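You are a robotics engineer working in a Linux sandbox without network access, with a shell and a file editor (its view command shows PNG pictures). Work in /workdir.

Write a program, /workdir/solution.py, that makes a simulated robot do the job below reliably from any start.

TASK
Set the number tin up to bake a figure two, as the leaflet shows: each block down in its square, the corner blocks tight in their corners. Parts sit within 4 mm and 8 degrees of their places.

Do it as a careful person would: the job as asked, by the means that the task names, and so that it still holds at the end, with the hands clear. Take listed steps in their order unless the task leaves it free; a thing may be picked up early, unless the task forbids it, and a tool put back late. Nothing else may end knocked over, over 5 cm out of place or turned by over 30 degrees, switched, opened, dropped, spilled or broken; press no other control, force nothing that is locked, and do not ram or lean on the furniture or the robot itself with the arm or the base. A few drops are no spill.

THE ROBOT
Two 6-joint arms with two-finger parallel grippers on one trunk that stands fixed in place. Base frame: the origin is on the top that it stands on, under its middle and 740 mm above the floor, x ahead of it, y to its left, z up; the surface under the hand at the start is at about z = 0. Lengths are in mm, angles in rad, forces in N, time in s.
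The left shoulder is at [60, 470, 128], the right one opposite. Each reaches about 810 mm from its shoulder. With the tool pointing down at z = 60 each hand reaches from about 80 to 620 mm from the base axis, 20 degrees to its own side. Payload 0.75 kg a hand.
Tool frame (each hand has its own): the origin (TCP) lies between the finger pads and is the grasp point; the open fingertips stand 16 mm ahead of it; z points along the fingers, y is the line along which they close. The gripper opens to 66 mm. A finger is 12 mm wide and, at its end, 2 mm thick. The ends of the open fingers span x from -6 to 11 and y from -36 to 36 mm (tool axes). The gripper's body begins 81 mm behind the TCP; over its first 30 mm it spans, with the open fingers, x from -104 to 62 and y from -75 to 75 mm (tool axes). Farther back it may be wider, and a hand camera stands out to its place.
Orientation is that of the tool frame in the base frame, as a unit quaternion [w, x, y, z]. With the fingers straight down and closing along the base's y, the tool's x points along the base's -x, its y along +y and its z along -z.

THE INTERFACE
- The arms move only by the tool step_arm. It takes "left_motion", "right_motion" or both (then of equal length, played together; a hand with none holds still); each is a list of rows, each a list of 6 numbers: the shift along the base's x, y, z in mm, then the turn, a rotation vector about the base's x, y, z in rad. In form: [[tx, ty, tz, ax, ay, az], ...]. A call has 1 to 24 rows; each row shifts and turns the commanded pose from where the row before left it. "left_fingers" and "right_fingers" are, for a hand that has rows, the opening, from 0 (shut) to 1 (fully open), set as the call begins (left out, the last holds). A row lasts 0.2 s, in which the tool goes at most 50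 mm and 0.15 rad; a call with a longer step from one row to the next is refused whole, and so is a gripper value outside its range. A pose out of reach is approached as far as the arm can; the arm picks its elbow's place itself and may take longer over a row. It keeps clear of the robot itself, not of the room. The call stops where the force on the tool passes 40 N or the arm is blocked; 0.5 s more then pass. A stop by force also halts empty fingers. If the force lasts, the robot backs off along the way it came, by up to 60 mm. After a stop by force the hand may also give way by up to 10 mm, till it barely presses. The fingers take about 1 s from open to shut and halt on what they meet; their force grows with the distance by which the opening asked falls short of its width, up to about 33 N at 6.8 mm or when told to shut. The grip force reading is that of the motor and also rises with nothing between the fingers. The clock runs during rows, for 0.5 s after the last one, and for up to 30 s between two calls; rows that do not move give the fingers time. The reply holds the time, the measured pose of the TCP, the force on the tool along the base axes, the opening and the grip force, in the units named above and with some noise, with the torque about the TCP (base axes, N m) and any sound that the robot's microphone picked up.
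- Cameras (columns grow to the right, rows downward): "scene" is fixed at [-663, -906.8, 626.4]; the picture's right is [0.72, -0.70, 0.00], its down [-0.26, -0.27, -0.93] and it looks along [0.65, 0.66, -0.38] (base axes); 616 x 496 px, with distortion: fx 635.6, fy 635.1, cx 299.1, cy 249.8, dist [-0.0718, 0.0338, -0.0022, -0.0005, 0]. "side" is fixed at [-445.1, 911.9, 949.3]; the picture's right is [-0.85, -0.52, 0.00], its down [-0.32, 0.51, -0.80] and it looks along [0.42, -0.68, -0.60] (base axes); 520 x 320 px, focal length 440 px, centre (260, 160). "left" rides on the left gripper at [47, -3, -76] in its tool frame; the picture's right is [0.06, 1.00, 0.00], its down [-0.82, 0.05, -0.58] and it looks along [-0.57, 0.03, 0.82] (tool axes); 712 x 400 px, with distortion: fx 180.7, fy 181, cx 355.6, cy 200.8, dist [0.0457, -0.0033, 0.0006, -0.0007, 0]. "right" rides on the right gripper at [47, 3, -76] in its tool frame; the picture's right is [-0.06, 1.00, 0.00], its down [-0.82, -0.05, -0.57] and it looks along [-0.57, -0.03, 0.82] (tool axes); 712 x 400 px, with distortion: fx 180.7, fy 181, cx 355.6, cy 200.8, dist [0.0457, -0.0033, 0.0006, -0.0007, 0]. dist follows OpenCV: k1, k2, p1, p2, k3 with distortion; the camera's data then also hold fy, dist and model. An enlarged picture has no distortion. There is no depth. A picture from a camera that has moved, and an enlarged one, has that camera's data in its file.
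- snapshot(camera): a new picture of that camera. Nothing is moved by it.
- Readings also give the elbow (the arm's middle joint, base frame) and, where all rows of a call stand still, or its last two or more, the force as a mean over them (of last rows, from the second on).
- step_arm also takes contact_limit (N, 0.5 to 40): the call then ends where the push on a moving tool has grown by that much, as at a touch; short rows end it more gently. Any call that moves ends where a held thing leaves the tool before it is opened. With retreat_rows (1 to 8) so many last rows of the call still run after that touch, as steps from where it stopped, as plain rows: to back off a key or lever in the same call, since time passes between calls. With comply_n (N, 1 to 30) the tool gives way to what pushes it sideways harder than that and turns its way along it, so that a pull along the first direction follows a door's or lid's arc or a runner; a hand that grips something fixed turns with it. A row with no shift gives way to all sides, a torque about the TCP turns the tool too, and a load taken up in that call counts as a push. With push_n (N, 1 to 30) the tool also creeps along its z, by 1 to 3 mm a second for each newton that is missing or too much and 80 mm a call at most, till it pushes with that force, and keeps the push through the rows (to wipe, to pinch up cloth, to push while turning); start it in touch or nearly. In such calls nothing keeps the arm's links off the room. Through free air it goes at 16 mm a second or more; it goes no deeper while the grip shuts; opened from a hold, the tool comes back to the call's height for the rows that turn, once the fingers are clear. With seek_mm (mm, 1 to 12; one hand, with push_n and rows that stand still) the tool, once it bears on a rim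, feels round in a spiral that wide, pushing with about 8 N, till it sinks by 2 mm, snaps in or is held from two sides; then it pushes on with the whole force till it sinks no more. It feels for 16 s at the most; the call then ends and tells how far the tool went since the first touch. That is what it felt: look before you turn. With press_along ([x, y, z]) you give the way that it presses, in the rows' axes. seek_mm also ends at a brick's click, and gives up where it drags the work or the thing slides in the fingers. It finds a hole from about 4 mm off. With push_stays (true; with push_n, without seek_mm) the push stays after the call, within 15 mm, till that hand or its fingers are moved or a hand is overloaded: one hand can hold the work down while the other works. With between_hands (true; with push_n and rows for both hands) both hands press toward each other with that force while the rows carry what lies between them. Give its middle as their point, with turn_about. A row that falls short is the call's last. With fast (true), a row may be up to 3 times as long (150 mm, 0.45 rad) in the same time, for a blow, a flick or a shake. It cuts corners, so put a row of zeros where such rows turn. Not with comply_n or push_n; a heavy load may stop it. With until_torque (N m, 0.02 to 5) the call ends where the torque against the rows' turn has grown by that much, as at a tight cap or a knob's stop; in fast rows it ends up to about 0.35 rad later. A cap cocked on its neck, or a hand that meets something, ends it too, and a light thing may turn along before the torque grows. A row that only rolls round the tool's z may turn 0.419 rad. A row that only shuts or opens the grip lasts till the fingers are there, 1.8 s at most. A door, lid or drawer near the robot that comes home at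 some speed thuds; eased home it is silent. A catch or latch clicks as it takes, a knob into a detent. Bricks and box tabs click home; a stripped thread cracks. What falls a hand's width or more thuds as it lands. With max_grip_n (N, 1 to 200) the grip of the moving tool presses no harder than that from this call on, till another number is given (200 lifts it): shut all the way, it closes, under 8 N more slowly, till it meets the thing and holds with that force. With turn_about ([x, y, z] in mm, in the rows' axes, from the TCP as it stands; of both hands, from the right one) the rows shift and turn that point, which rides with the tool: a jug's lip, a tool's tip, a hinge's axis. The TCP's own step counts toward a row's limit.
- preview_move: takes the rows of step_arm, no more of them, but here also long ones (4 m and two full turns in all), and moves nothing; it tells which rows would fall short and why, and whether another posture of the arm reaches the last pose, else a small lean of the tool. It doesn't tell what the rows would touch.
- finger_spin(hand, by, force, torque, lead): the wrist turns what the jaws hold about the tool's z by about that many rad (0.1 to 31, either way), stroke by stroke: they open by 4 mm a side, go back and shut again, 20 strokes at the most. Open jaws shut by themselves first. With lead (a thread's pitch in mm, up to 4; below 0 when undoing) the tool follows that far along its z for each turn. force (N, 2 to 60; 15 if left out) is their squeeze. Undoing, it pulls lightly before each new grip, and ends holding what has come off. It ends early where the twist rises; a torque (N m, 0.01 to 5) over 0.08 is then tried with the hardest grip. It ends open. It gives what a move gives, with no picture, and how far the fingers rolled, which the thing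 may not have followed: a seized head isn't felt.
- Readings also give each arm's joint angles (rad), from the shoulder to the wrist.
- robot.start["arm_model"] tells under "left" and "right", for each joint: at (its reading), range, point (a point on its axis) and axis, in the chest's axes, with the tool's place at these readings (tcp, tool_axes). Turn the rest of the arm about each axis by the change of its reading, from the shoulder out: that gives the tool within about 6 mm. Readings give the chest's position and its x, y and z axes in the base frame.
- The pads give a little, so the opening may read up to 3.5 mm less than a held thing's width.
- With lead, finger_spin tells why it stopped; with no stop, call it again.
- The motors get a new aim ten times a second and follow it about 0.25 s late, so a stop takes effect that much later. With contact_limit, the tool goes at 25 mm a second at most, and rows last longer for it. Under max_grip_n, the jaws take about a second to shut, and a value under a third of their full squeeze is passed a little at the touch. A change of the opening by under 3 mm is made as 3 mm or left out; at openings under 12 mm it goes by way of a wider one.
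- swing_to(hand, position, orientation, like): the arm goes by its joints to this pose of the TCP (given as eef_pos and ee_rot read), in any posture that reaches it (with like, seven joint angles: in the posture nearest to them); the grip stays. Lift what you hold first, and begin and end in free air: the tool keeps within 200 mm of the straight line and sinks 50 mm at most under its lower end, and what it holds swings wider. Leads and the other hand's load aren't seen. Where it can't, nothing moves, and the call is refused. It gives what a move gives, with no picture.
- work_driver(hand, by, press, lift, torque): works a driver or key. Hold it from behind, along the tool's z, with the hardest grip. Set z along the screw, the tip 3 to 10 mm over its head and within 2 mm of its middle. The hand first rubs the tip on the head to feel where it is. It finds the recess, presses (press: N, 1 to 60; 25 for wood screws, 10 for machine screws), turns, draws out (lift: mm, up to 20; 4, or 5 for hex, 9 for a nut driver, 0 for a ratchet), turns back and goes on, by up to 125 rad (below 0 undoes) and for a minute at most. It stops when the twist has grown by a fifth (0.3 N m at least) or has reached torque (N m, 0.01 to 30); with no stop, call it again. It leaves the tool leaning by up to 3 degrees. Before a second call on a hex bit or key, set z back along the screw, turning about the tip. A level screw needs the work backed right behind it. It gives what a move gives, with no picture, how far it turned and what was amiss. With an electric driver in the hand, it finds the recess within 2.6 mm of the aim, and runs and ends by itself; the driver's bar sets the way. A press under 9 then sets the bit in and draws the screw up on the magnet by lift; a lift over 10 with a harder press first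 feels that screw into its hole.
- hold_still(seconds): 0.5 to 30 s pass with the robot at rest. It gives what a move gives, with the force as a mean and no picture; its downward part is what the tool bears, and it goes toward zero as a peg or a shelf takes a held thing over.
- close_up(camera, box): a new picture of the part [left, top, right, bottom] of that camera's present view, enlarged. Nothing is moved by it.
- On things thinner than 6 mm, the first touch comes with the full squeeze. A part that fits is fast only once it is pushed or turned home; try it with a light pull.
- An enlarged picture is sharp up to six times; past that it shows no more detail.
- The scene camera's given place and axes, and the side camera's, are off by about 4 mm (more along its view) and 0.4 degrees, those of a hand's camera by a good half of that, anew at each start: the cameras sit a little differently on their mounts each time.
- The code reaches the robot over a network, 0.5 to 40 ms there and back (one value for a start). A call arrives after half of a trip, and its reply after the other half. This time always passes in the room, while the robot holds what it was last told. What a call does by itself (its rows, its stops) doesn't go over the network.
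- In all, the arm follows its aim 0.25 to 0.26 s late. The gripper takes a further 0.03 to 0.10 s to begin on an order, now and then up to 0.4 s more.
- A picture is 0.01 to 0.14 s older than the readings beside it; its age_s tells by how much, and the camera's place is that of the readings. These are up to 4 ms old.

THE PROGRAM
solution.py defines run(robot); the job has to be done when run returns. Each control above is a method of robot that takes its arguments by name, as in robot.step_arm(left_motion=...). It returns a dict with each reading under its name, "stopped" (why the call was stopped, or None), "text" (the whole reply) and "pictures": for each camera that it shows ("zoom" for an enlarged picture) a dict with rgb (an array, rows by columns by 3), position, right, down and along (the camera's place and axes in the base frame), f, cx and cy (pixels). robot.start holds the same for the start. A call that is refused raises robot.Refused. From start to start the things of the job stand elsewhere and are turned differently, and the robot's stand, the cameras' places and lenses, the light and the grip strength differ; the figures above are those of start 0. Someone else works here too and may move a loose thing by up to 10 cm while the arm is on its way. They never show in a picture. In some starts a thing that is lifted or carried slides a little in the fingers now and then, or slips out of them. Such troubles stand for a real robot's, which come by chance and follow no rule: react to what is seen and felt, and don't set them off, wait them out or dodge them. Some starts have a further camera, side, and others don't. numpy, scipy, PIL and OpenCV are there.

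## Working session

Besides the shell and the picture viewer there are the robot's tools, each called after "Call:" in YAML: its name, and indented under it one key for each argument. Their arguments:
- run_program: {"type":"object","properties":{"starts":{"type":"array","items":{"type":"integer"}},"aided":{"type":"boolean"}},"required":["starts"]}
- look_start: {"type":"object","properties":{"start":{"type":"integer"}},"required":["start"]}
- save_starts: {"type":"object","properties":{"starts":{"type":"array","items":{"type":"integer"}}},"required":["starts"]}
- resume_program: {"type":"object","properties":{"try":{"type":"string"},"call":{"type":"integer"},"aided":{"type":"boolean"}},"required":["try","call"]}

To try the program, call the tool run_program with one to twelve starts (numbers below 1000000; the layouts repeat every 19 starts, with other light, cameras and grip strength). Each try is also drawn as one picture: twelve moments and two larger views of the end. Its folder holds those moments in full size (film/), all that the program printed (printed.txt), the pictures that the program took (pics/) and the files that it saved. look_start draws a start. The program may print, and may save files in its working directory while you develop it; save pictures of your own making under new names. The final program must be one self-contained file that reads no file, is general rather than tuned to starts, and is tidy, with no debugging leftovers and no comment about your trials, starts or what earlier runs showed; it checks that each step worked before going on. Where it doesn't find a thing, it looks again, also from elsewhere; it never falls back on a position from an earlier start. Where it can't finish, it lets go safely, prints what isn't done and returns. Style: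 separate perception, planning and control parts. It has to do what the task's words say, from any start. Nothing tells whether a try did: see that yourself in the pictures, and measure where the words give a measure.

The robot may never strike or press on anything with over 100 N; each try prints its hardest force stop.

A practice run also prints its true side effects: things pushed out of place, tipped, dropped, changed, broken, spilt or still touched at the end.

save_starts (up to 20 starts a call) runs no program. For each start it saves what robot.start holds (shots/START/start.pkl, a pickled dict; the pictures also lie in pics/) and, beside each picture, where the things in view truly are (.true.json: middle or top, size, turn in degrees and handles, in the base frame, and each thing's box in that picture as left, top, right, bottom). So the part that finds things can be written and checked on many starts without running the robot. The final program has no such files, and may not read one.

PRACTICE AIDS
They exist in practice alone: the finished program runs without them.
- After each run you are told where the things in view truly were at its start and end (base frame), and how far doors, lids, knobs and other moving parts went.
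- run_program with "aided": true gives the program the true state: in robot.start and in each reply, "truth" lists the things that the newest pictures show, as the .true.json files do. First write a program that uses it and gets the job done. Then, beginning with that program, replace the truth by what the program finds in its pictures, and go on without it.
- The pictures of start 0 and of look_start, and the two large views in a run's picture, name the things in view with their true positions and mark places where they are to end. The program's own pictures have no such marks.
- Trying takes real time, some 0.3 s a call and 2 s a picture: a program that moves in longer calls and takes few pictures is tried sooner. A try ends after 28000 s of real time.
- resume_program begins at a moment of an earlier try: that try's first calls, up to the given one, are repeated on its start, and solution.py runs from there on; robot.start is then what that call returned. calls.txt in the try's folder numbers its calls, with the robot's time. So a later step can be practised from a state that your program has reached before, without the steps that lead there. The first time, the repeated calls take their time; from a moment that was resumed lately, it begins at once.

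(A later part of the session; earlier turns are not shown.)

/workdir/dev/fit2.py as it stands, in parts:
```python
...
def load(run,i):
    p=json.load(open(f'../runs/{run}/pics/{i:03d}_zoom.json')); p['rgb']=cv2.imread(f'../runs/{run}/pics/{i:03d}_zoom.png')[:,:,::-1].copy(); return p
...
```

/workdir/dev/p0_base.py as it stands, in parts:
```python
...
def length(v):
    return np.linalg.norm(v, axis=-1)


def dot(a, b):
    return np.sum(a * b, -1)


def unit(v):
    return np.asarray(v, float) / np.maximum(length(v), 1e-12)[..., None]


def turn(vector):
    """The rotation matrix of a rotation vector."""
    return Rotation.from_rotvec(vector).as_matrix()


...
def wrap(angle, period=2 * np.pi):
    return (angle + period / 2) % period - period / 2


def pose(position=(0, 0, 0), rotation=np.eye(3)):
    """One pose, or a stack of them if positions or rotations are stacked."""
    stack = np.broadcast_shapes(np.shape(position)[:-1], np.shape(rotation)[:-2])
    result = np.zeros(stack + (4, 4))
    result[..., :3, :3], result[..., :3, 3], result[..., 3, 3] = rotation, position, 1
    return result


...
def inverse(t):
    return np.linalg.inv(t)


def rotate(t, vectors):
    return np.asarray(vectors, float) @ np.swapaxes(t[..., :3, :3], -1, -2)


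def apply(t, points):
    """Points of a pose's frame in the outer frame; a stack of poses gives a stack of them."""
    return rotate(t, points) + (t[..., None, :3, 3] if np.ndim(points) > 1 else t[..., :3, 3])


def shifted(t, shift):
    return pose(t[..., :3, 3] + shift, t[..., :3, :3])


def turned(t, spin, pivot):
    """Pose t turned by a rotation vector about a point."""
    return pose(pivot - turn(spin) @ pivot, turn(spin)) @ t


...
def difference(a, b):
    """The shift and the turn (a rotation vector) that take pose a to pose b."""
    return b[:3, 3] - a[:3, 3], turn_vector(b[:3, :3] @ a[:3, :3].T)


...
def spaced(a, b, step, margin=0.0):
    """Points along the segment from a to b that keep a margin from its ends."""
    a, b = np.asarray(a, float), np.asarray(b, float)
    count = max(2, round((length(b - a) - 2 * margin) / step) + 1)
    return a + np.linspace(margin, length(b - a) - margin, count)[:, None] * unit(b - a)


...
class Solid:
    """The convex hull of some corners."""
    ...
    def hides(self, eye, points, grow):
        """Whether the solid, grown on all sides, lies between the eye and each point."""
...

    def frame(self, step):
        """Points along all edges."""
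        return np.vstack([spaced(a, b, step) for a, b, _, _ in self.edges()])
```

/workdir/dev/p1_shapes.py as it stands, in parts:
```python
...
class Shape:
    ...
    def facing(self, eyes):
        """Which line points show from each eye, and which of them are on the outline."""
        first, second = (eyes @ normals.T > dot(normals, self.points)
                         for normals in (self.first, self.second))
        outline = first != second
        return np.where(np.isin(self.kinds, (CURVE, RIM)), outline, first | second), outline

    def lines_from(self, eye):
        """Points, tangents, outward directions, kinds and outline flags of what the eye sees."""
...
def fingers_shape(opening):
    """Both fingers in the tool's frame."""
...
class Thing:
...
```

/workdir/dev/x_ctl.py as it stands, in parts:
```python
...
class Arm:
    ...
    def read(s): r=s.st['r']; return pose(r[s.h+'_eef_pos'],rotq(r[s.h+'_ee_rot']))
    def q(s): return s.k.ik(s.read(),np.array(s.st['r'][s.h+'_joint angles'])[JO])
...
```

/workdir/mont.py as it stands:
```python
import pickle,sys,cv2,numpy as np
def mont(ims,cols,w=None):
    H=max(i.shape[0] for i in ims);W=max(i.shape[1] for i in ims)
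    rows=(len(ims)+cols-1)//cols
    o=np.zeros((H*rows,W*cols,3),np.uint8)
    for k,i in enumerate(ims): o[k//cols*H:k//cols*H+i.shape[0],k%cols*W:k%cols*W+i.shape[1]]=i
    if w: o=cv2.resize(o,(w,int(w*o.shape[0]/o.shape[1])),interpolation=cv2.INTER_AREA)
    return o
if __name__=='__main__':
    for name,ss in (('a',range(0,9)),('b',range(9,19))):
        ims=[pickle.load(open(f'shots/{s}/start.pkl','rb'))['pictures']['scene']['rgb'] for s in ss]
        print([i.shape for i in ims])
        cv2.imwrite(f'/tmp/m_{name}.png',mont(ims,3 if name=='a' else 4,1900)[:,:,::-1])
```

View /tmp/a.png

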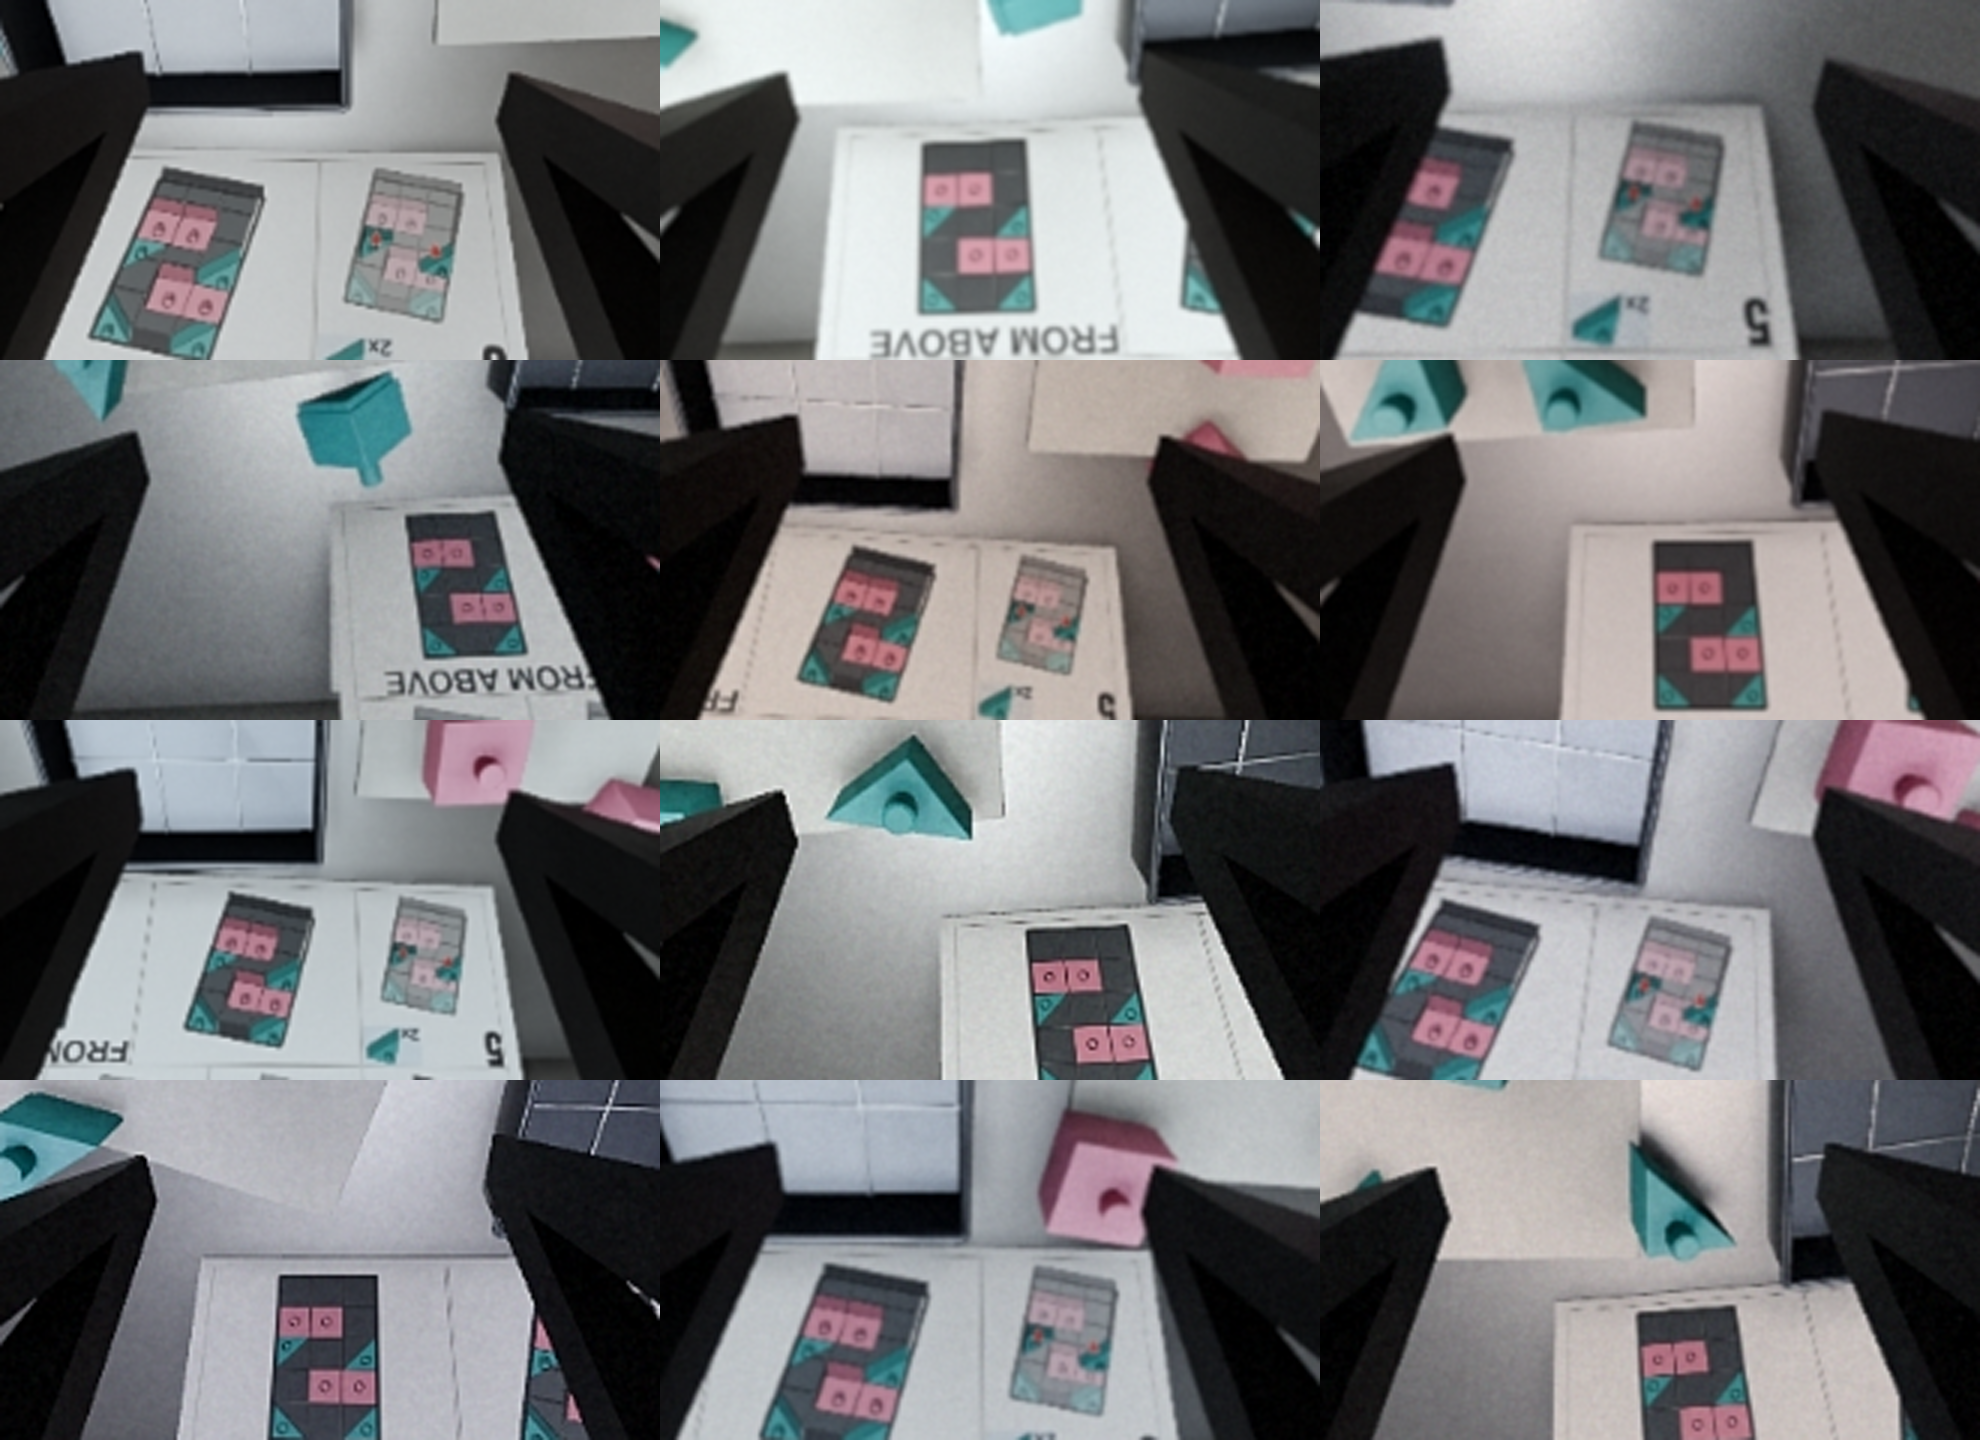

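```bash
cd /workdir/dev; cat > p2_see.py <<'E'

# ======================================================================================
# Perception
# ======================================================================================

TINT_LIMIT = 0.06       # a block's colour begins here
DIRECTIONS = 8          # of the edges that a search tells apart


def sample(image, pixels):
    """The image's values at fractional pixels, which come in an array of rows."""
    pixels = pixels.astype(np.float32)
    return cv2.remap(image, pixels[..., 0], pixels[..., 1], cv2.INTER_LINEAR,
                     borderMode=cv2.BORDER_REPLICATE)


class View:
    """A picture of a hand's camera, with where the hand and its fingers were.

    reading is the tool's pose as the robot told it, tool is where the fingers really are
    thought to be, and offset is how far they lie from their nominal place before the camera.
    """

    def __init__(self, picture, reading, tool, offset, opening, white=None):
        axes = np.c_[picture["right"], picture["down"], picture["along"]]
        camera = pose(picture["position"], Rotation.from_matrix(axes).as_matrix())
        self.mount = shifted(inverse(reading) @ camera, -offset)
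        self.tool, self.opening = tool, opening
        self.focal = np.array([picture["f"], picture.get("fy", picture["f"])])
        self.centre = np.array([picture["cx"], picture["cy"]])
        self.distortion = picture.get("dist")
        self.rgb = np.asarray(picture["rgb"], np.float32)
        self.size = np.array(self.rgb.shape[1::-1])
        self.white = self.find_white() if white is None else white

    @property
    def camera(self):
        return self.tool @ self.mount

    @property
    def eye(self):
        return self.camera[:3, 3]

    @property
    def fingers(self):
        return Thing(fingers_shape(round(self.opening)), self.tool)

    def find_white(self):
        """The colour that grey things have in this picture."""
        colours = self.rgb[::3, ::3].reshape(-1, 3) + 1
        light = colours.mean(1)
        plain = (np.ptp(colours, axis=1) < 0.25 * light) & (light > 60) & (light < 240)
        return np.median(colours[plain] / light[plain, None], 0) if plain.any() else np.ones(3)

    @cached_property
    def tint(self):
        """Above 0 where the picture is pink, below 0 where it is teal."""
        red, green, _ = cv2.split(cv2.GaussianBlur(self.rgb / self.white, (0, 0), 0.8))
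        return ((red - green) / (red + green + 30)).astype(np.float32)

    @cached_property
    def edge_distances(self):
        """For each direction, how many pixels away the nearest edge of that direction is."""
        smooth = cv2.GaussianBlur(self.rgb, (0, 0), 1.0)
        across, down = cv2.Sobel(smooth, -1, 1, 0), cv2.Sobel(smooth, -1, 0, 1)
        edges = cv2.Canny(across.astype(np.int16), down.astype(np.int16), 10, 22, L2gradient=True)
        slope = np.arctan2(2 * dot(across, down), dot(across, across) - dot(down, down)) / 2
        step = np.pi / DIRECTIONS
        return np.array([cv2.distanceTransform(
            np.uint8((edges == 0) | (np.abs(wrap(slope + np.pi / 2 - i * step, np.pi)) > step)),
            cv2.DIST_L2, 3) for i in range(DIRECTIONS)])

    def project(self, points):
        local = (points - self.eye) @ self.camera[:3, :3]
        flat = local[..., :2] / np.maximum(local[..., 2:], 1e-3)
        if self.distortion is not None:
            k1, k2, p1, p2, _ = self.distortion
            x, y = flat[..., 0], flat[..., 1]
            r = np.minimum(x * x + y * y, 6.5)
            gain = 1 + k1 * r + k2 * r * r
            flat = np.stack([x * gain + 2 * p1 * x * y + p2 * (r + 2 * x * x),
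                             y * gain + 2 * p2 * x * y + p1 * (r + 2 * y * y)], -1)
        return flat * self.focal + self.centre

    def scale(self, point):
        """Pixels to the mm at a point."""
        return self.focal[0] / max((point - self.eye) @ self.camera[:3, 2], 30.0)

    def frames(self, pixels, margin=3):
        return np.all((pixels >= margin) & (pixels < self.size - 1 - margin), -1)

    def cells(self, pixels):
        """The rows and columns to look pixels up with."""
        whole = np.clip(pixels + 0.5, 0, self.size - 1).astype(int)
        return whole[..., 1], whole[..., 0]

    def sees(self, points, obstacles=()):
        seen = self.frames(self.project(points))
        for thing in (self.fingers, *obstacles):
            if thing.shape is not None and seen.any():
                seen[seen] = ~thing.hides(self.eye, points[seen])
        return seen

    def cover(self, things, grow=0):
        """The pixels that these things take up, with a margin of so many more."""
        mask = np.zeros(self.size[::-1], np.uint8)
        for thing in things:
            for solid in thing.shape.solids:
                points = apply(thing.pose, solid.wire)
                points = points[(points - self.eye) @ self.camera[:3, 2] > 5]
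                if len(points) > 2:
                    pixels = np.clip(self.project(points), -20000, 20000).round().astype(np.int32)
                    cv2.fillConvexPoly(mask, cv2.convexHull(pixels), 1)
        return cv2.dilate(mask, np.ones((2 * grow + 1,) * 2, np.uint8)) > 0

    @cached_property
    def free(self):
        """The pixels that the fingers leave free."""
        return ~self.cover([self.fingers], round(self.focal[0] / 60))


@dataclass
class Fit:
    """A thing's pose as a picture shows it."""
    pose: np.ndarray
    hits: int           # line points that lie on a line of the picture
    support: float      # their share of those that should show
    spread: np.ndarray  # the covariance of shift and turn, about the pivot
    pivot: np.ndarray

    def doubt(self, point):
        """By how many mm a point of the thing may be off."""
        lever = np.c_[np.eye(3), np.cross(np.eye(3), point - self.pivot).T]
        return float(np.sqrt(np.linalg.eigvalsh(lever @ self.spread @ lever.T)[-1]))


def match_lines(view, shape, at, obstacles, reach):
    """Looks across each line of a shape at this pose, reach pixels far, for its picture.

    Returns the line points in view, the pixel directions across them, how far along those
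    the picture has the line, and whether it has one.
    """
    points, tangents, outward, kinds, outline = shape.lines_from(apply(inverse(at), view.eye))
    points, tangents, outward = apply(at, points), rotate(at, tangents), rotate(at, outward)
    seen = view.frames(view.project(points)) if obstacles is None else view.sees(points, obstacles)
    points, tangents, outward, kinds, outline = (
        a[seen] for a in (points, tangents, outward, kinds, outline))
    if not len(points):
        return points, np.zeros((0, 2)), np.zeros(0), np.zeros(0, bool)
    pixels = view.project(points)
    along = unit(view.project(points + 0.3 * tangents) - pixels)
    across = along[:, ::-1] * (-1, 1)
    across *= np.where(dot(view.project(points + 0.3 * outward) - pixels, across) < 0, -1, 1)[:, None]

    step = 0.5 if reach < 6 else 1.0
    offsets = np.arange(-np.ceil(reach + 4), np.ceil(reach + 4) + 0.1, step)
    track = pixels[:, None] + across[:, None] * offsets[:, None]
    colours = np.mean([sample(view.rgb, track + side * along[:, None]) for side in (-1, 0, 1)], 0)
    slopes = gaussian_filter1d(colours, 0.9 / step, 1, order=1) / step
    response = np.where(np.isin(kinds, (RIM, FOOT))[:, None], slopes.mean(2), length(slopes) / 1.5)
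    ridges = kinds == RIDGE
    response[ridges] = -gaussian_filter1d(colours[ridges].mean(2), 1.1 / step, 1, order=2) / step ** 2
    found = response > 1.5
    if isinstance(shape, BlockShape):
        tints = shape.tint * sample(view.tint, track)
        fading = -gaussian_filter1d(np.clip(tints, 0, 2.5 * TINT_LIMIT), 1.2 / step, 1, order=1) / step
        response = np.sqrt(response) + 100 * outline[:, None] * np.maximum(fading, 0) * (reach > 3)
        found &= np.roll(tints, round(2 / step), 1) > TINT_LIMIT / 2
    found &= (response >= np.roll(response, 1, 1)) & (response >= np.roll(response, -1, 1))
    worth = np.where(found & (np.abs(offsets) <= reach), response, 0)
    best = np.argmax(worth * np.exp(-0.5 * (offsets / reach) ** 2), 1)
    rows = np.arange(len(best))
    before, peak, after = (response[rows, best + i] for i in (-1, 0, 1))
    between = np.clip(0.5 * (before - after) / np.minimum(before - 2 * peak + after, -1e-6), -1, 1)
    return points, across, offsets[best] + step * between, worth[rows, best] > 0


def fit_shape(views, shape, guess, obstacles, reach, leeway):
    """Moves a shape from a guessed pose till its lines lie on those of the pictures.

    reach (mm) is how far the lines are first looked for. leeway tells how far the guess may
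    be off: in mm along, and in rad about, the base's three axes. With obstacles None, not
    even the fingers count as hiding anything.
    """
    at, stiffness = guess, np.diag(1 / np.asarray(leeway, float) ** 2)
    middle = shape.points.mean(0)
    for stage in (*(reach * 0.6 ** np.arange(np.log(1.2 / reach) / np.log(0.6))), 1.0, 0.7):
        pivot, rows, gaps, slack, total = apply(at, middle), [], [], [], 0
        for view in views:
            pixel_reach = max(2.0, stage * view.scale(pivot))
            points, across, gap, found = match_lines(view, shape, at, obstacles, pixel_reach)
            total += len(points)
            points, across = points[found], across[found]
            pull = np.stack([dot(view.project(points + 0.1 * axis) - view.project(points), across)
                             for axis in np.eye(3)], -1) / 0.1
            rows.append(np.c_[pull, np.cross(points - pivot, pull)])
            gaps.append(gap[found])
            slack.append(np.full(len(points), pixel_reach / 4))
        rows, gaps, slack = np.vstack(rows), np.concatenate(gaps), np.concatenate(slack)
        moved = np.r_[pivot - apply(guess, middle), difference(guess, at)[1]]
        change, misses = np.zeros(6), gaps / 2
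        for _ in range(6):
            weights = 1 / (slack ** 2 + misses ** 2) / 2
            spread = np.linalg.inv(rows.T @ (rows * weights[:, None]) + stiffness)
            change = spread @ (rows.T @ (weights * gaps) - stiffness @ moved)
            misses = gaps - rows @ change
        at = shifted(turned(at, change[3:], pivot), change[:3])
    hits = int(np.sum(np.abs(misses) < 2 * slack))
    return Fit(at, hits, hits / max(total, 1), spread, pivot)


def line_scores(view, shape, poses, blocked, tolerance, every=4):
    """For each pose, how many line points have an edge of the picture near, and how many show."""
    points, tangents = shape.points[::every], shape.tangents[::every]
    near, showing = np.zeros((2, len(poses)))
    for i in range(0, len(poses), 2000):
        some = poses[i:i + 2000]
        eyes = np.einsum("nji,nj->ni", some[:, :3, :3], view.eye - some[:, :3, 3])
        pixels = view.project(apply(some, points))
        run = view.project(apply(some, points + tangents)) - pixels
        direction = np.round(np.arctan2(run[..., 1], run[..., 0]) * DIRECTIONS / np.pi).astype(int)
        cells = view.cells(pixels)
        shows = shape.facing(eyes)[0][:, ::every] & view.frames(pixels) & ~blocked[cells]
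        limit = max(2.0, tolerance * view.scale(some[:, :3, 3].mean(0)))
        distance = view.edge_distances[(direction % DIRECTIONS, *cells)]
        near[i:i + 2000] = np.sum(shows * np.maximum(1 - distance / limit, 0), 1)
        showing[i:i + 2000] = shows.sum(1)
    return near, showing


def best_apart(poses, scores, points, count, apart):
    """The best poses, of which no two put all the points within so many mm of each other."""
    order = np.argsort(-scores)[:4000]
    placed, chosen = apply(poses[order], points), []
    while len(order) and len(chosen) < count:
        chosen.append(poses[order[0]])
        far = length(placed - placed[0]).max(1) > apart
        order, placed = order[far], placed[far]
    return chosen


def find_flat(views, shape, places, yaws, obstacles, tolerance, leeway):
    """Searches for a thing that stands level on the table at one of these places."""
    spots = np.c_[places, np.zeros(len(places))]
    poses = pose(spots[:, None], turn(np.outer(yaws, Z))[None]).reshape(-1, 4, 4)
    near, showing = np.sum([line_scores(view, shape, poses, ~view.free | view.cover(obstacles),
                                        tolerance, len(shape.points) // 60) for view in views], 0)
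    guesses = best_apart(poses, near / (showing + 20), shape.corners, 8, 2 * tolerance)
    fits = [fit_shape(views, shape, guess, obstacles, 2 * tolerance, leeway) for guess in guesses]
    return max(fits, key=lambda fit: fit.hits * fit.support)

E
python - <<'E'
import re
s=open('p0_base.py').read()
s=s.replace('''    def frame(self, step):
        """Points along all edges."""
        return np.vstack([spaced(a, b, step) for a, b, _, _ in self.edges()])
''','''    @cached_property
    def wire(self):
        """Points along all edges."""
        return np.unique(np.vstack([spaced(a, b, 12) for a, b, _, _ in self.edges()]), axis=0)
''')
open('p0_base.py','w').write(s)
E
cat > devlib.py <<'E'
import sys,pickle,json,glob,time,os
sys.path.insert(0,'/workdir')
for f in sorted(glob.glob('/workdir/dev/p[0-9]_*.py')): exec(compile(open(f).read(),f,'exec'))
from mont import mont
np.set_printoptions(precision=2,suppress=True,linewidth=200)
def rotq(q): return Rotation.from_quat([q[1],q[2],q[3],q[0]]).as_matrix()
def rview(r,h,p,offset=np.zeros(3)):
    T=pose(r[h+'_eef_pos'],rotq(r[h+'_ee_rot'])); return View(p,T,T@pose(offset),offset,r[h+'_gripper_width'])
def start(i): return pickle.load(open(f'/workdir/shots/{i}/start.pkl','rb'))
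def canvas(v,k=1): return cv2.resize(v.rgb[:,:,::-1].astype(np.uint8),None,fx=k,fy=k,interpolation=cv2.INTER_CUBIC)
def draw(im,v,shape,at,k=1,col=(0,0,255),obst=()):
    P=apply(at,shape.lines_from(apply(inverse(at),v.eye))[0])
    if obst is not None: P=P[v.sees(P,obst)]
    for u in (v.project(P)+.5)*k-.5:
        if abs(u).max()<5000: cv2.circle(im,(int(round(u[0]*4)),int(round(u[1]*4))),3,col,-1,cv2.LINE_AA,2)
def truth(s):
    out=[]
    for f in sorted(glob.glob(f'/workdir/shots/{s%19}/pics/000_*.true.json')):
        for t in json.load(open(f))['things']:
            if not any(o['name']==t['name'] and o['centre']==t['centre'] for o in out): out.append(t)
    return out
E
cat > t1.py <<'E'
from devlib import *
ims=[]
s,log,al=pickle.load(open('../runs/007_start4/log.pkl','rb'))
vs=[rview(start(i),h,start(i)['pictures'][h]) for i,h in ((0,'left'),(0,'right'),(3,'left'))]+[rview(log[i][1],'left',log[i][2]) for i in (2,3,9)]
for v in vs:
    im=canvas(v); draw(im,v,v.fingers.shape,v.tool,obst=None)
    cs,_=cv2.findContours(np.uint8(v.cover([v.fingers])),cv2.RETR_LIST,cv2.CHAIN_APPROX_NONE); cv2.drawContours(im,cs,-1,(0,255,0),1)
    ims.append(im)
cv2.imwrite('/tmp/a.png',mont(ims,2))
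E
python t1.py
```

```text
(no output)
```

View /tmp/a.png

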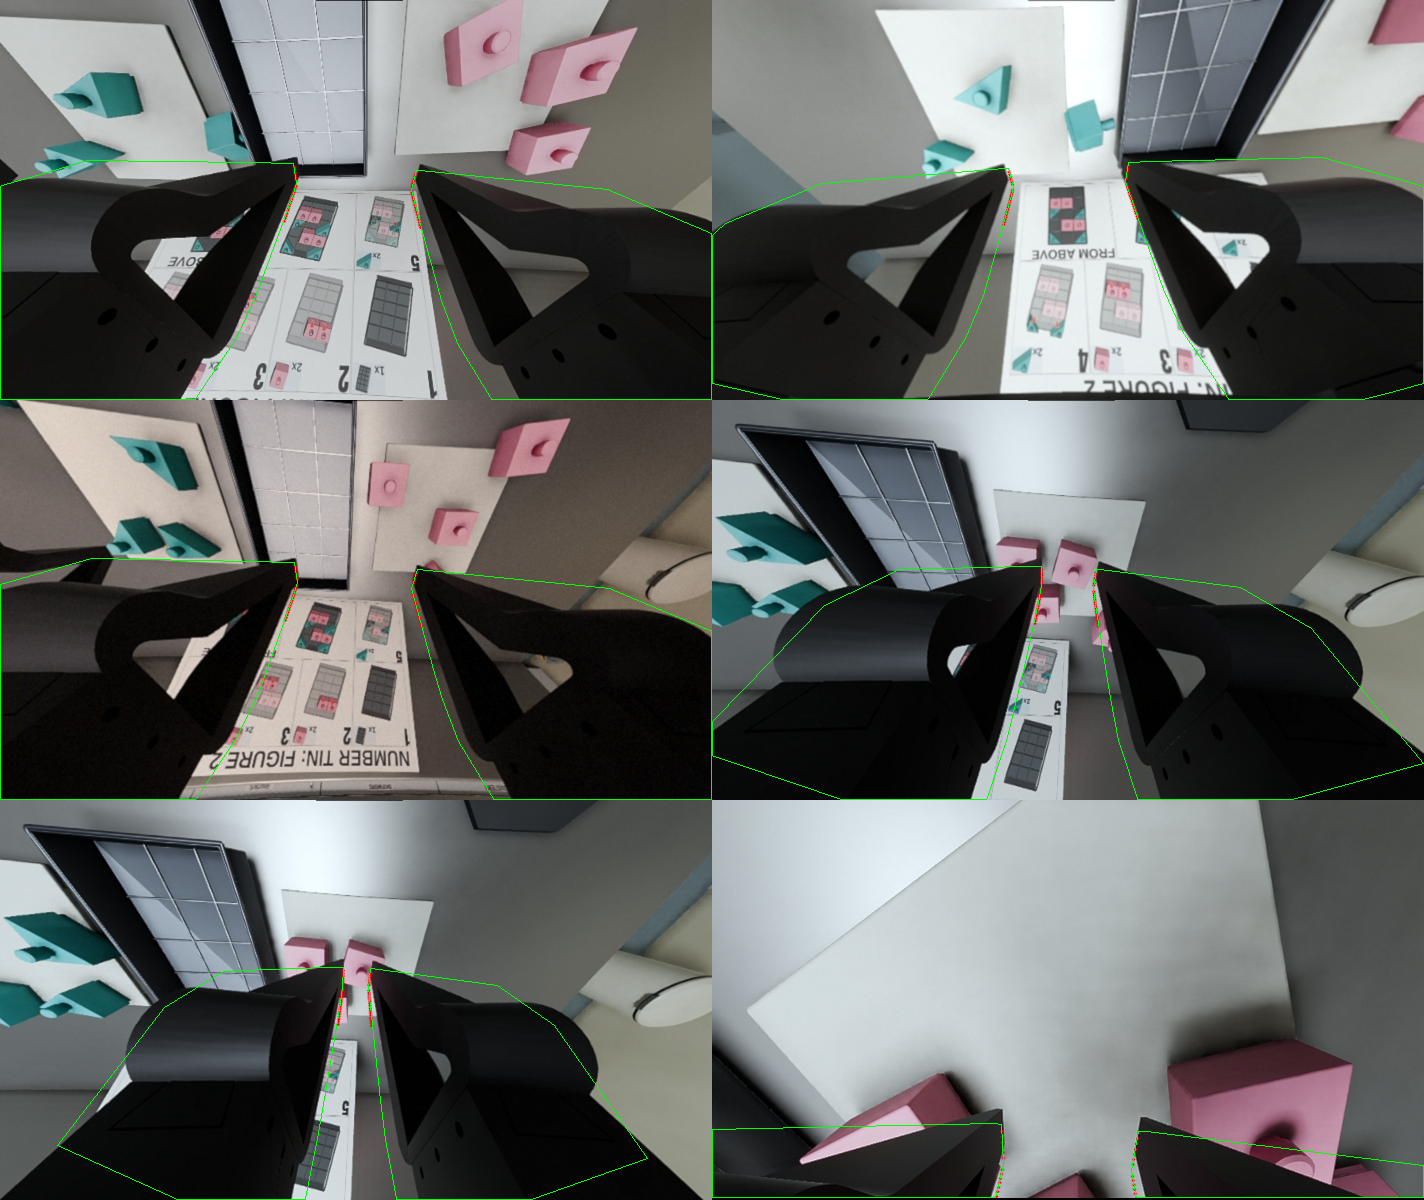

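```bash
cd /workdir/dev; cat > t2.py <<'E'
from devlib import *
from scipy.optimize import least_squares, minimize
s,log,al=pickle.load(open('../runs/007_start4/log.pkl','rb'))
vs=[(i*2+k,rview(start(i),h,start(i)['pictures'][h])) for i in range(19) for k,h in enumerate(('left','right'))]+[(8,rview(log[i][1],'left',log[i][2])) for i in (1,2,3,9,10)]
def segs(p,w):
    A=np.array([p[0],p[1],16]);B=np.array([p[2],p[3],16]); out=[]
    for sd in (np.array([1,1,1]),np.array([1,-1,1])):
        o=np.array([0,w/2,0])
        for a,b,outw in ((A+(0,1,0),A+(0,1,0)+(p[4],p[5],-20),X),(A,B,-Y),(B,B+(p[6],p[7],-20),-Y)):
            out.append((sd*(a+o)+(sd*(b-a))*np.linspace(.15,.85,10)[:,None],unit(sd*(b-a)),outw*sd))
    return out
class S(Shape):
    def __init__(s,p,w): s.sg=segs(p,w); s.points=np.vstack([g[0] for g in s.sg])
    def lines_from(s,eye):
        n=len(s.points); return s.points,np.vstack([[g[1]]*10 for g in s.sg]),np.vstack([[g[2]]*10 for g in s.sg]),np.full(n,RIM),np.ones(n,bool)
p=np.array([9,0.5,-5,0,3,8,-8,1.]); off=np.zeros((38,3))
for reach in (10,8,6,4,3,2,2):
    ms=[]
    for c,v in vs:
        P,ac,gap,f=match_lines(v,S(p,v.opening),v.tool@pose(off[c]),None,reach*v.focal[0]/181); ms.append((v.project(P)+ac*gap[:,None],ac,f))
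    def res(x):
        o=x[8:].reshape(-1,3)
        return np.concatenate([dot(v.project(apply(v.tool,S(x,v.opening).points+o[c]))-m[0],m[1])[m[2]]*181/v.focal[0] for (c,v),m in zip(vs,ms)]+[o.ravel()*.05])
    r=least_squares(res,np.r_[p,off.ravel()],loss='cauchy',f_scale=reach/5,max_nfev=3); p=r.x[:8]; off=r.x[8:].reshape(-1,3)
    print(reach,p,np.median(abs(r.fun)),off.mean(0),off.std(0))
print(off.T)
ims=[]
for c,v in vs[:6]+vs[-5:]:
    im=canvas(v,2); draw(im,v,S(p,v.opening),v.tool@pose(off[c]),2,obst=None); ims.append(im[280:520,400:1024] if v.focal[0]<200 else im[500:,400:1024])
cv2.imwrite('/tmp/a.png',mont(ims,3)); pickle.dump((p,off),open('/tmp/fing.pkl','wb'))
E
time python t2.py
```

```text
Traceback (most recent call last):
  File "/workdir/dev/t2.py", line 24, in <module>
    r=least_squares(res,np.r_[p,off.ravel()],loss='cauchy',f_scale=reach/5,max_nfev=3); p=r.x[:8]; off=r.x[8:].reshape(-1,3)
  File "/workdir/dev/t2.py", line 23, in res
    return np.concatenate([dot(v.project(apply(v.tool,S(x,v.opening).points+o[c]))-m[0],m[1])[m[2]]*181/v.focal[0] for (c,v),m in zip(vs,ms)]+[o.ravel()*.05])
                               ~~~~~~~~~~~~~~~~~~~~~~~~~~~~~~~~~~~~~~~~~~~~~~~~~~~^~~~~
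ValueError: operands could not be broadcast together with shapes (60,2) (49,2) 

real	0m1.426s
user	0m0.912s
sys	0m0.505s
```

View /tmp/a.png

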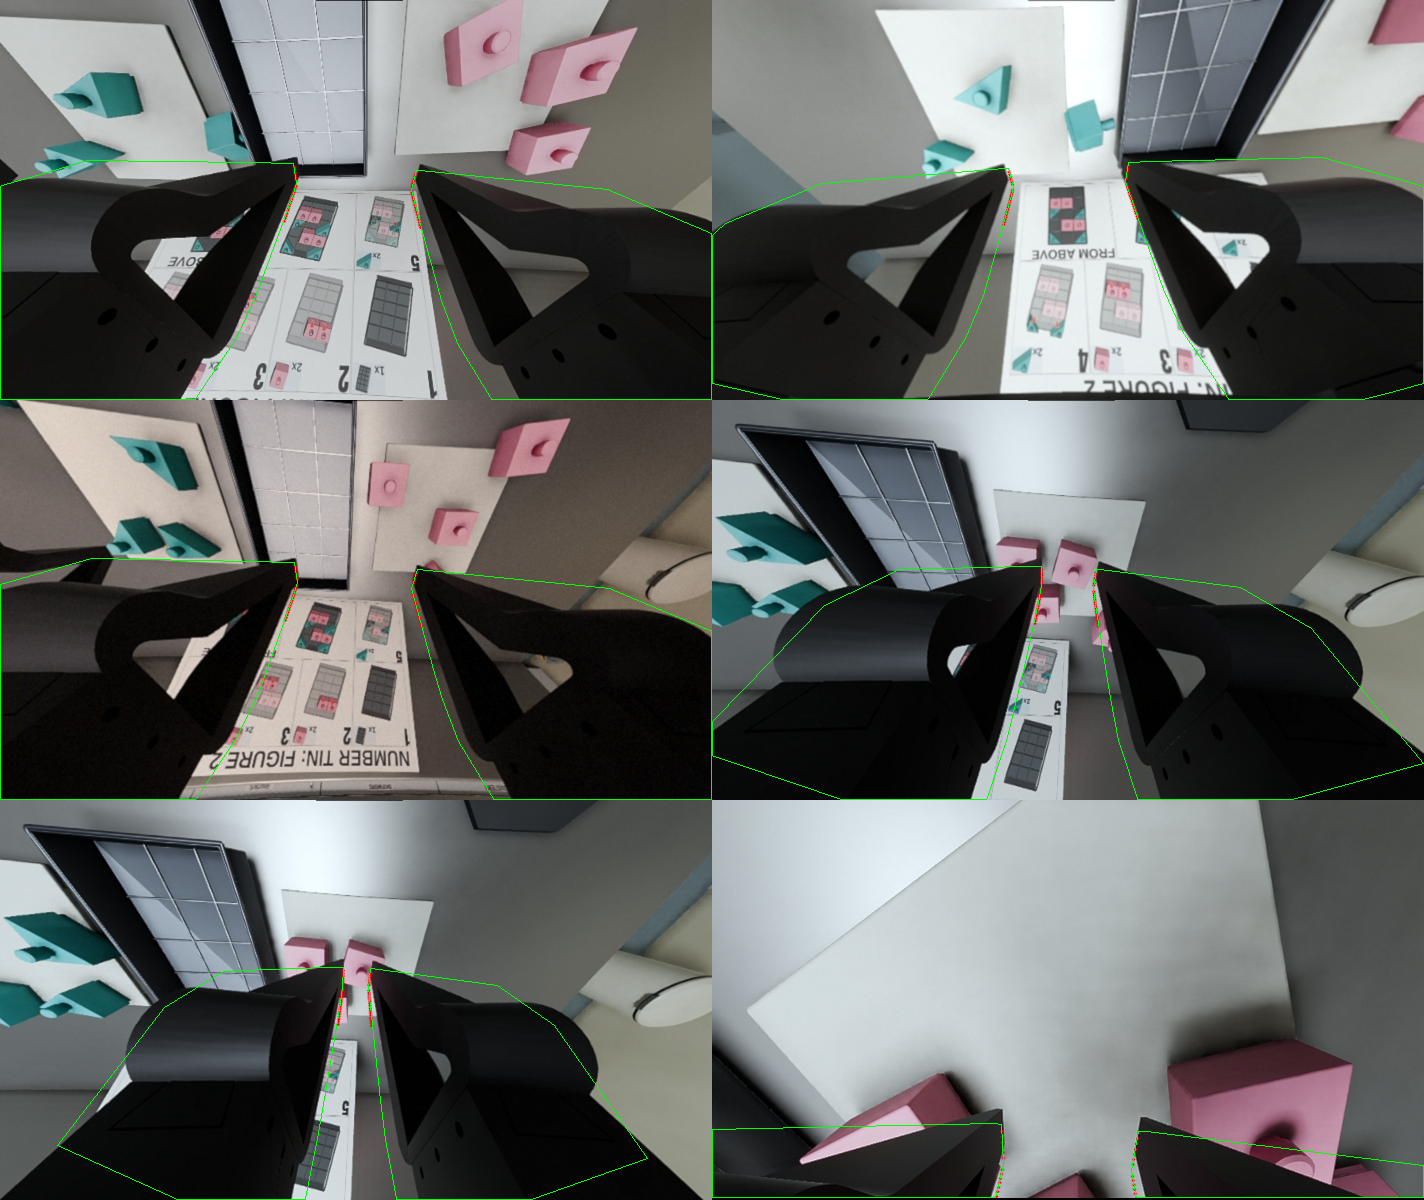

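```bash
cd /workdir/dev; sed -i 's/for i in (1,2,3,9,10)/for i in (1,2,3)/' t2.py; time python t2.py
```

```text
10 [ 8.42 -0.42 -3.89 -0.15  4.47  8.89 -7.96  2.09] 1.3821453539534638 [ 0.01 -0.11  0.09] [1.7  1.27 0.63]
8 [ 8.77 -0.68 -1.91  0.39  4.19  8.88 -7.16  3.3 ] 0.8957142952510756 [ 0.08 -0.19  0.12] [1.57 1.16 0.74]
6 [ 8.77 -0.68 -1.91  0.39  4.19  8.88 -7.16  3.3 ] 0.8870471402483697 [ 0.08 -0.19  0.12] [1.57 1.16 0.74]
4 [ 8.77 -0.68 -1.91  0.39  4.19  8.88 -7.16  3.3 ] 0.8469030434212083 [ 0.08 -0.19  0.12] [1.57 1.16 0.74]
3 [ 8.77 -0.68 -1.91  0.39  4.19  8.88 -7.16  3.3 ] 0.7287340642143156 [ 0.08 -0.19  0.12] [1.57 1.16 0.74]
2 [ 8.77 -0.68 -1.91  0.39  4.19  8.88 -7.16  3.3 ] 0.5458845283710461 [ 0.08 -0.19  0.12] [1.57 1.16 0.74]
2 [ 8.77 -0.68 -1.91  0.39  4.19  8.88 -7.16  3.3 ] 0.5458845283710461 [ 0.08 -0.19  0.12] [1.57 1.16 0.74]
[[ 0.82 -0.1  -0.15 -0.75  2.77  0.74 -0.22  0.73  2.58  1.11  1.22 -0.68 -2.96  1.11  2.89  0.38  1.63 -1.1   1.83 -1.04 -0.85  0.    1.32 -1.94  0.18  2.54 -1.61 -1.56  0.46  0.35  0.37 -2.58
   1.8  -2.    0.54 -1.57  0.03 -3.46]
 [ 1.35 -2.59 -1.38 -1.76  0.12  0.77  0.32 -0.58  0.43 -2.3  -0.4   1.61  0.55  0.83  0.38 -1.99  0.79 -0.71 -0.67 -0.31 -0.23 -0.94  1.02  2.12  1.97  0.9  -2.77  0.01 -0.5  -0.01 -0.73 -0.19
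  -0.49 -0.38 -0.51 -1.31  0.65 -0.3 ]
 [ 0.38  0.09 -0.38 -0.84  0.95 -0.48  0.6  -0.16  0.36  0.21 -0.67  0.3   1.24  0.14  0.05  0.06 -0.19 -1.75  0.51  1.19  0.34  0.7  -0.14 -1.08  1.65 -0.29 -0.34 -1.03  0.26  0.38 -0.84  1.
   1.46 -0.47  0.44 -0.62  1.05  0.52]]
real	0m11.668s
user	0m11.734s
sys	0m0.382s
```

```bash
cd /workdir/dev; python - <<'E'
s=open('t2.py').read()
s=s.replace("""    r=least_squares(res,np.r_[p,off.ravel()],loss='cauchy',f_scale=reach/5,max_nfev=3); p=r.x[:8]; off=r.x[8:].reshape(-1,3)
    print(reach,p,np.median(abs(r.fun)),off.mean(0),off.std(0))""","""    x=np.r_[p,off.ravel()]; r0=res(x); J=np.array([(res(x+1e-3*e)-r0)/1e-3 for e in np.eye(len(x))]).T; r=r0
    for _ in range(8):
        w=1/(1+(r/(reach/4))**2); dx=-np.linalg.solve(J.T@(J*w[:,None])+1e-2*np.eye(len(x)),J.T@(w*r0)); r=r0+J@dx
    x=x+dx; p=x[:8]; off=x[8:].reshape(-1,3)
    print(reach,p,np.median(abs(r)),off.mean(0),off.std(0))""")
open('t2.py','w').write(s)
E
python t2.py
```

```text
10 [ 8.44 -0.1  -2.95  0.82  2.67 12.58 -7.29  2.05] 0.29297810680152603 [ 0.03 -0.26  1.12] [1.96 1.25 2.47]
8 [ 8.34  0.1  -1.63 -0.02  3.37 11.3  -7.93  2.39] 0.15974733797881813 [ 0.05 -0.25  0.9 ] [1.89 1.34 2.48]
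6 [ 8.31  0.13 -1.76  0.07  3.39 11.25 -7.55  2.19] 0.1429595676852003 [ 0.04 -0.25  0.98] [1.9  1.33 2.51]
4 [ 8.32  0.12 -1.71  0.08  3.49 10.83 -7.35  2.07] 0.1285143110563189 [ 0.03 -0.23  0.93] [1.89 1.34 2.46]
3 [ 8.34  0.13 -1.67  0.07  3.46 10.93 -7.28  2.03] 0.1228544347524228 [ 0.03 -0.22  0.88] [1.89 1.35 2.43]
2 [ 8.35  0.13 -1.65  0.08  3.52 10.68 -7.19  1.98] 0.1152636235793918 [ 0.02 -0.2   0.85] [1.9  1.37 2.39]
2 [ 8.36  0.14 -1.62  0.08  3.51 10.8  -7.2   1.98] 0.11487383388647521 [ 0.02 -0.19  0.81] [1.92 1.4  2.39]
[[ 0.46 -0.45 -0.55 -0.56  3.16  0.81 -0.78  0.75  1.92 -0.4   1.11  1.05 -3.95  1.14  3.75  0.24  1.88 -0.81  1.12 -2.35 -2.31 -0.43  2.37 -1.56  2.08  4.19 -0.97  0.59  0.17 -0.06  0.42 -3.93
   1.26 -2.15 -0.07 -1.87 -0.7  -4.  ]
 [ 1.79 -2.37 -1.31 -1.56 -1.3   0.77  0.13 -0.37  0.44 -3.13 -0.37  3.15  0.63  1.22 -0.48 -2.09  1.03 -0.74 -0.63  0.08  0.14 -0.75  1.08  1.97  3.63 -0.15 -2.66 -1.69 -0.51 -0.11 -0.74 -0.24
  -0.29 -0.32 -0.35 -1.38  0.62 -0.48]
 [ 2.33  2.2   0.83 -1.05 -0.5   0.09  2.72  0.37  0.73  4.14 -0.15 -3.79  4.97  0.25 -2.03  1.3  -0.48 -2.16  1.97  5.81  1.31  2.93  1.45 -1.7   0.06 -2.13 -1.54 -6.04  1.83  2.21 -0.36  1.6
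   4.58  0.46  2.28  0.71  4.27  1.42]]
```

View /tmp/a.png

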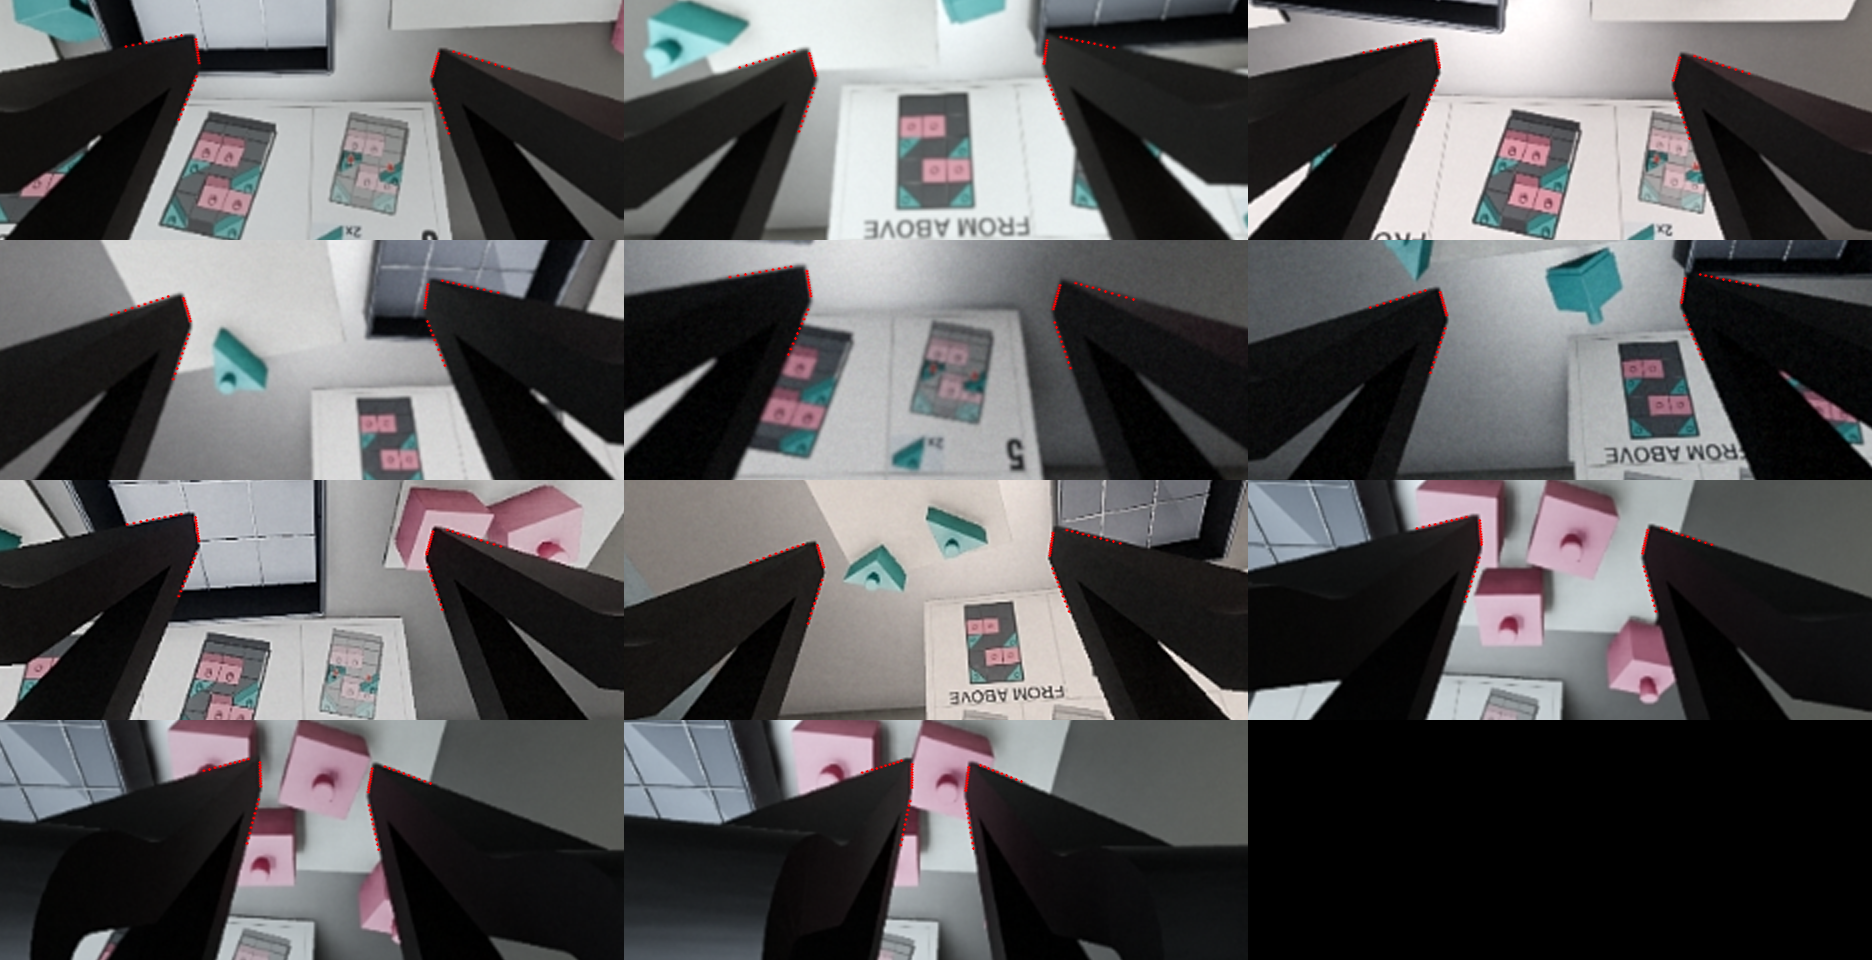

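```bash
cd /workdir/dev; cat > t3.py <<'E'
from devlib import *
from scipy.optimize import minimize
p,off=pickle.load(open('/tmp/fing.pkl','rb'))
s,log,al=pickle.load(open('../runs/007_start4/log.pkl','rb'))
vs=[rview(log[i][1],'left',log[i][2],off[8]) for i in (0,2,3,4)]+[rview(start(i),h,start(i)['pictures'][h],off[2*i+k]) for i,k,h in ((1,0,'left'),(0,1,'right'))]
def shape(sec,w):
    class S: pass
    S.solids=[]
    for sd in (1,-1):
        so=Solid([(x,sd*(w/2+y),z) for x0,x1,y0,y1,z in sec for x in (x0,x1) for y in (y0,y1)]); S.solids.append(so)
    return S
sec=[(-2,8.5,0,1.5,16),(-22,21,5,23,-37),(-25,23,5,24,-48),(-20,18,5,28,-66)]
ims=[]
for v in vs:
    im=canvas(v); im=np.uint8(255*(im/255.)**.5)
    cs,_=cv2.findContours(np.uint8(v.cover([Thing(shape(sec,v.opening),v.tool)])),cv2.RETR_LIST,cv2.CHAIN_APPROX_NONE); cv2.drawContours(im,cs,-1,(0,255,0),1)
    ims.append(im)
cv2.imwrite('/tmp/a.png',mont(ims,2))
E
python t3.py
```

```text
(no output)
```

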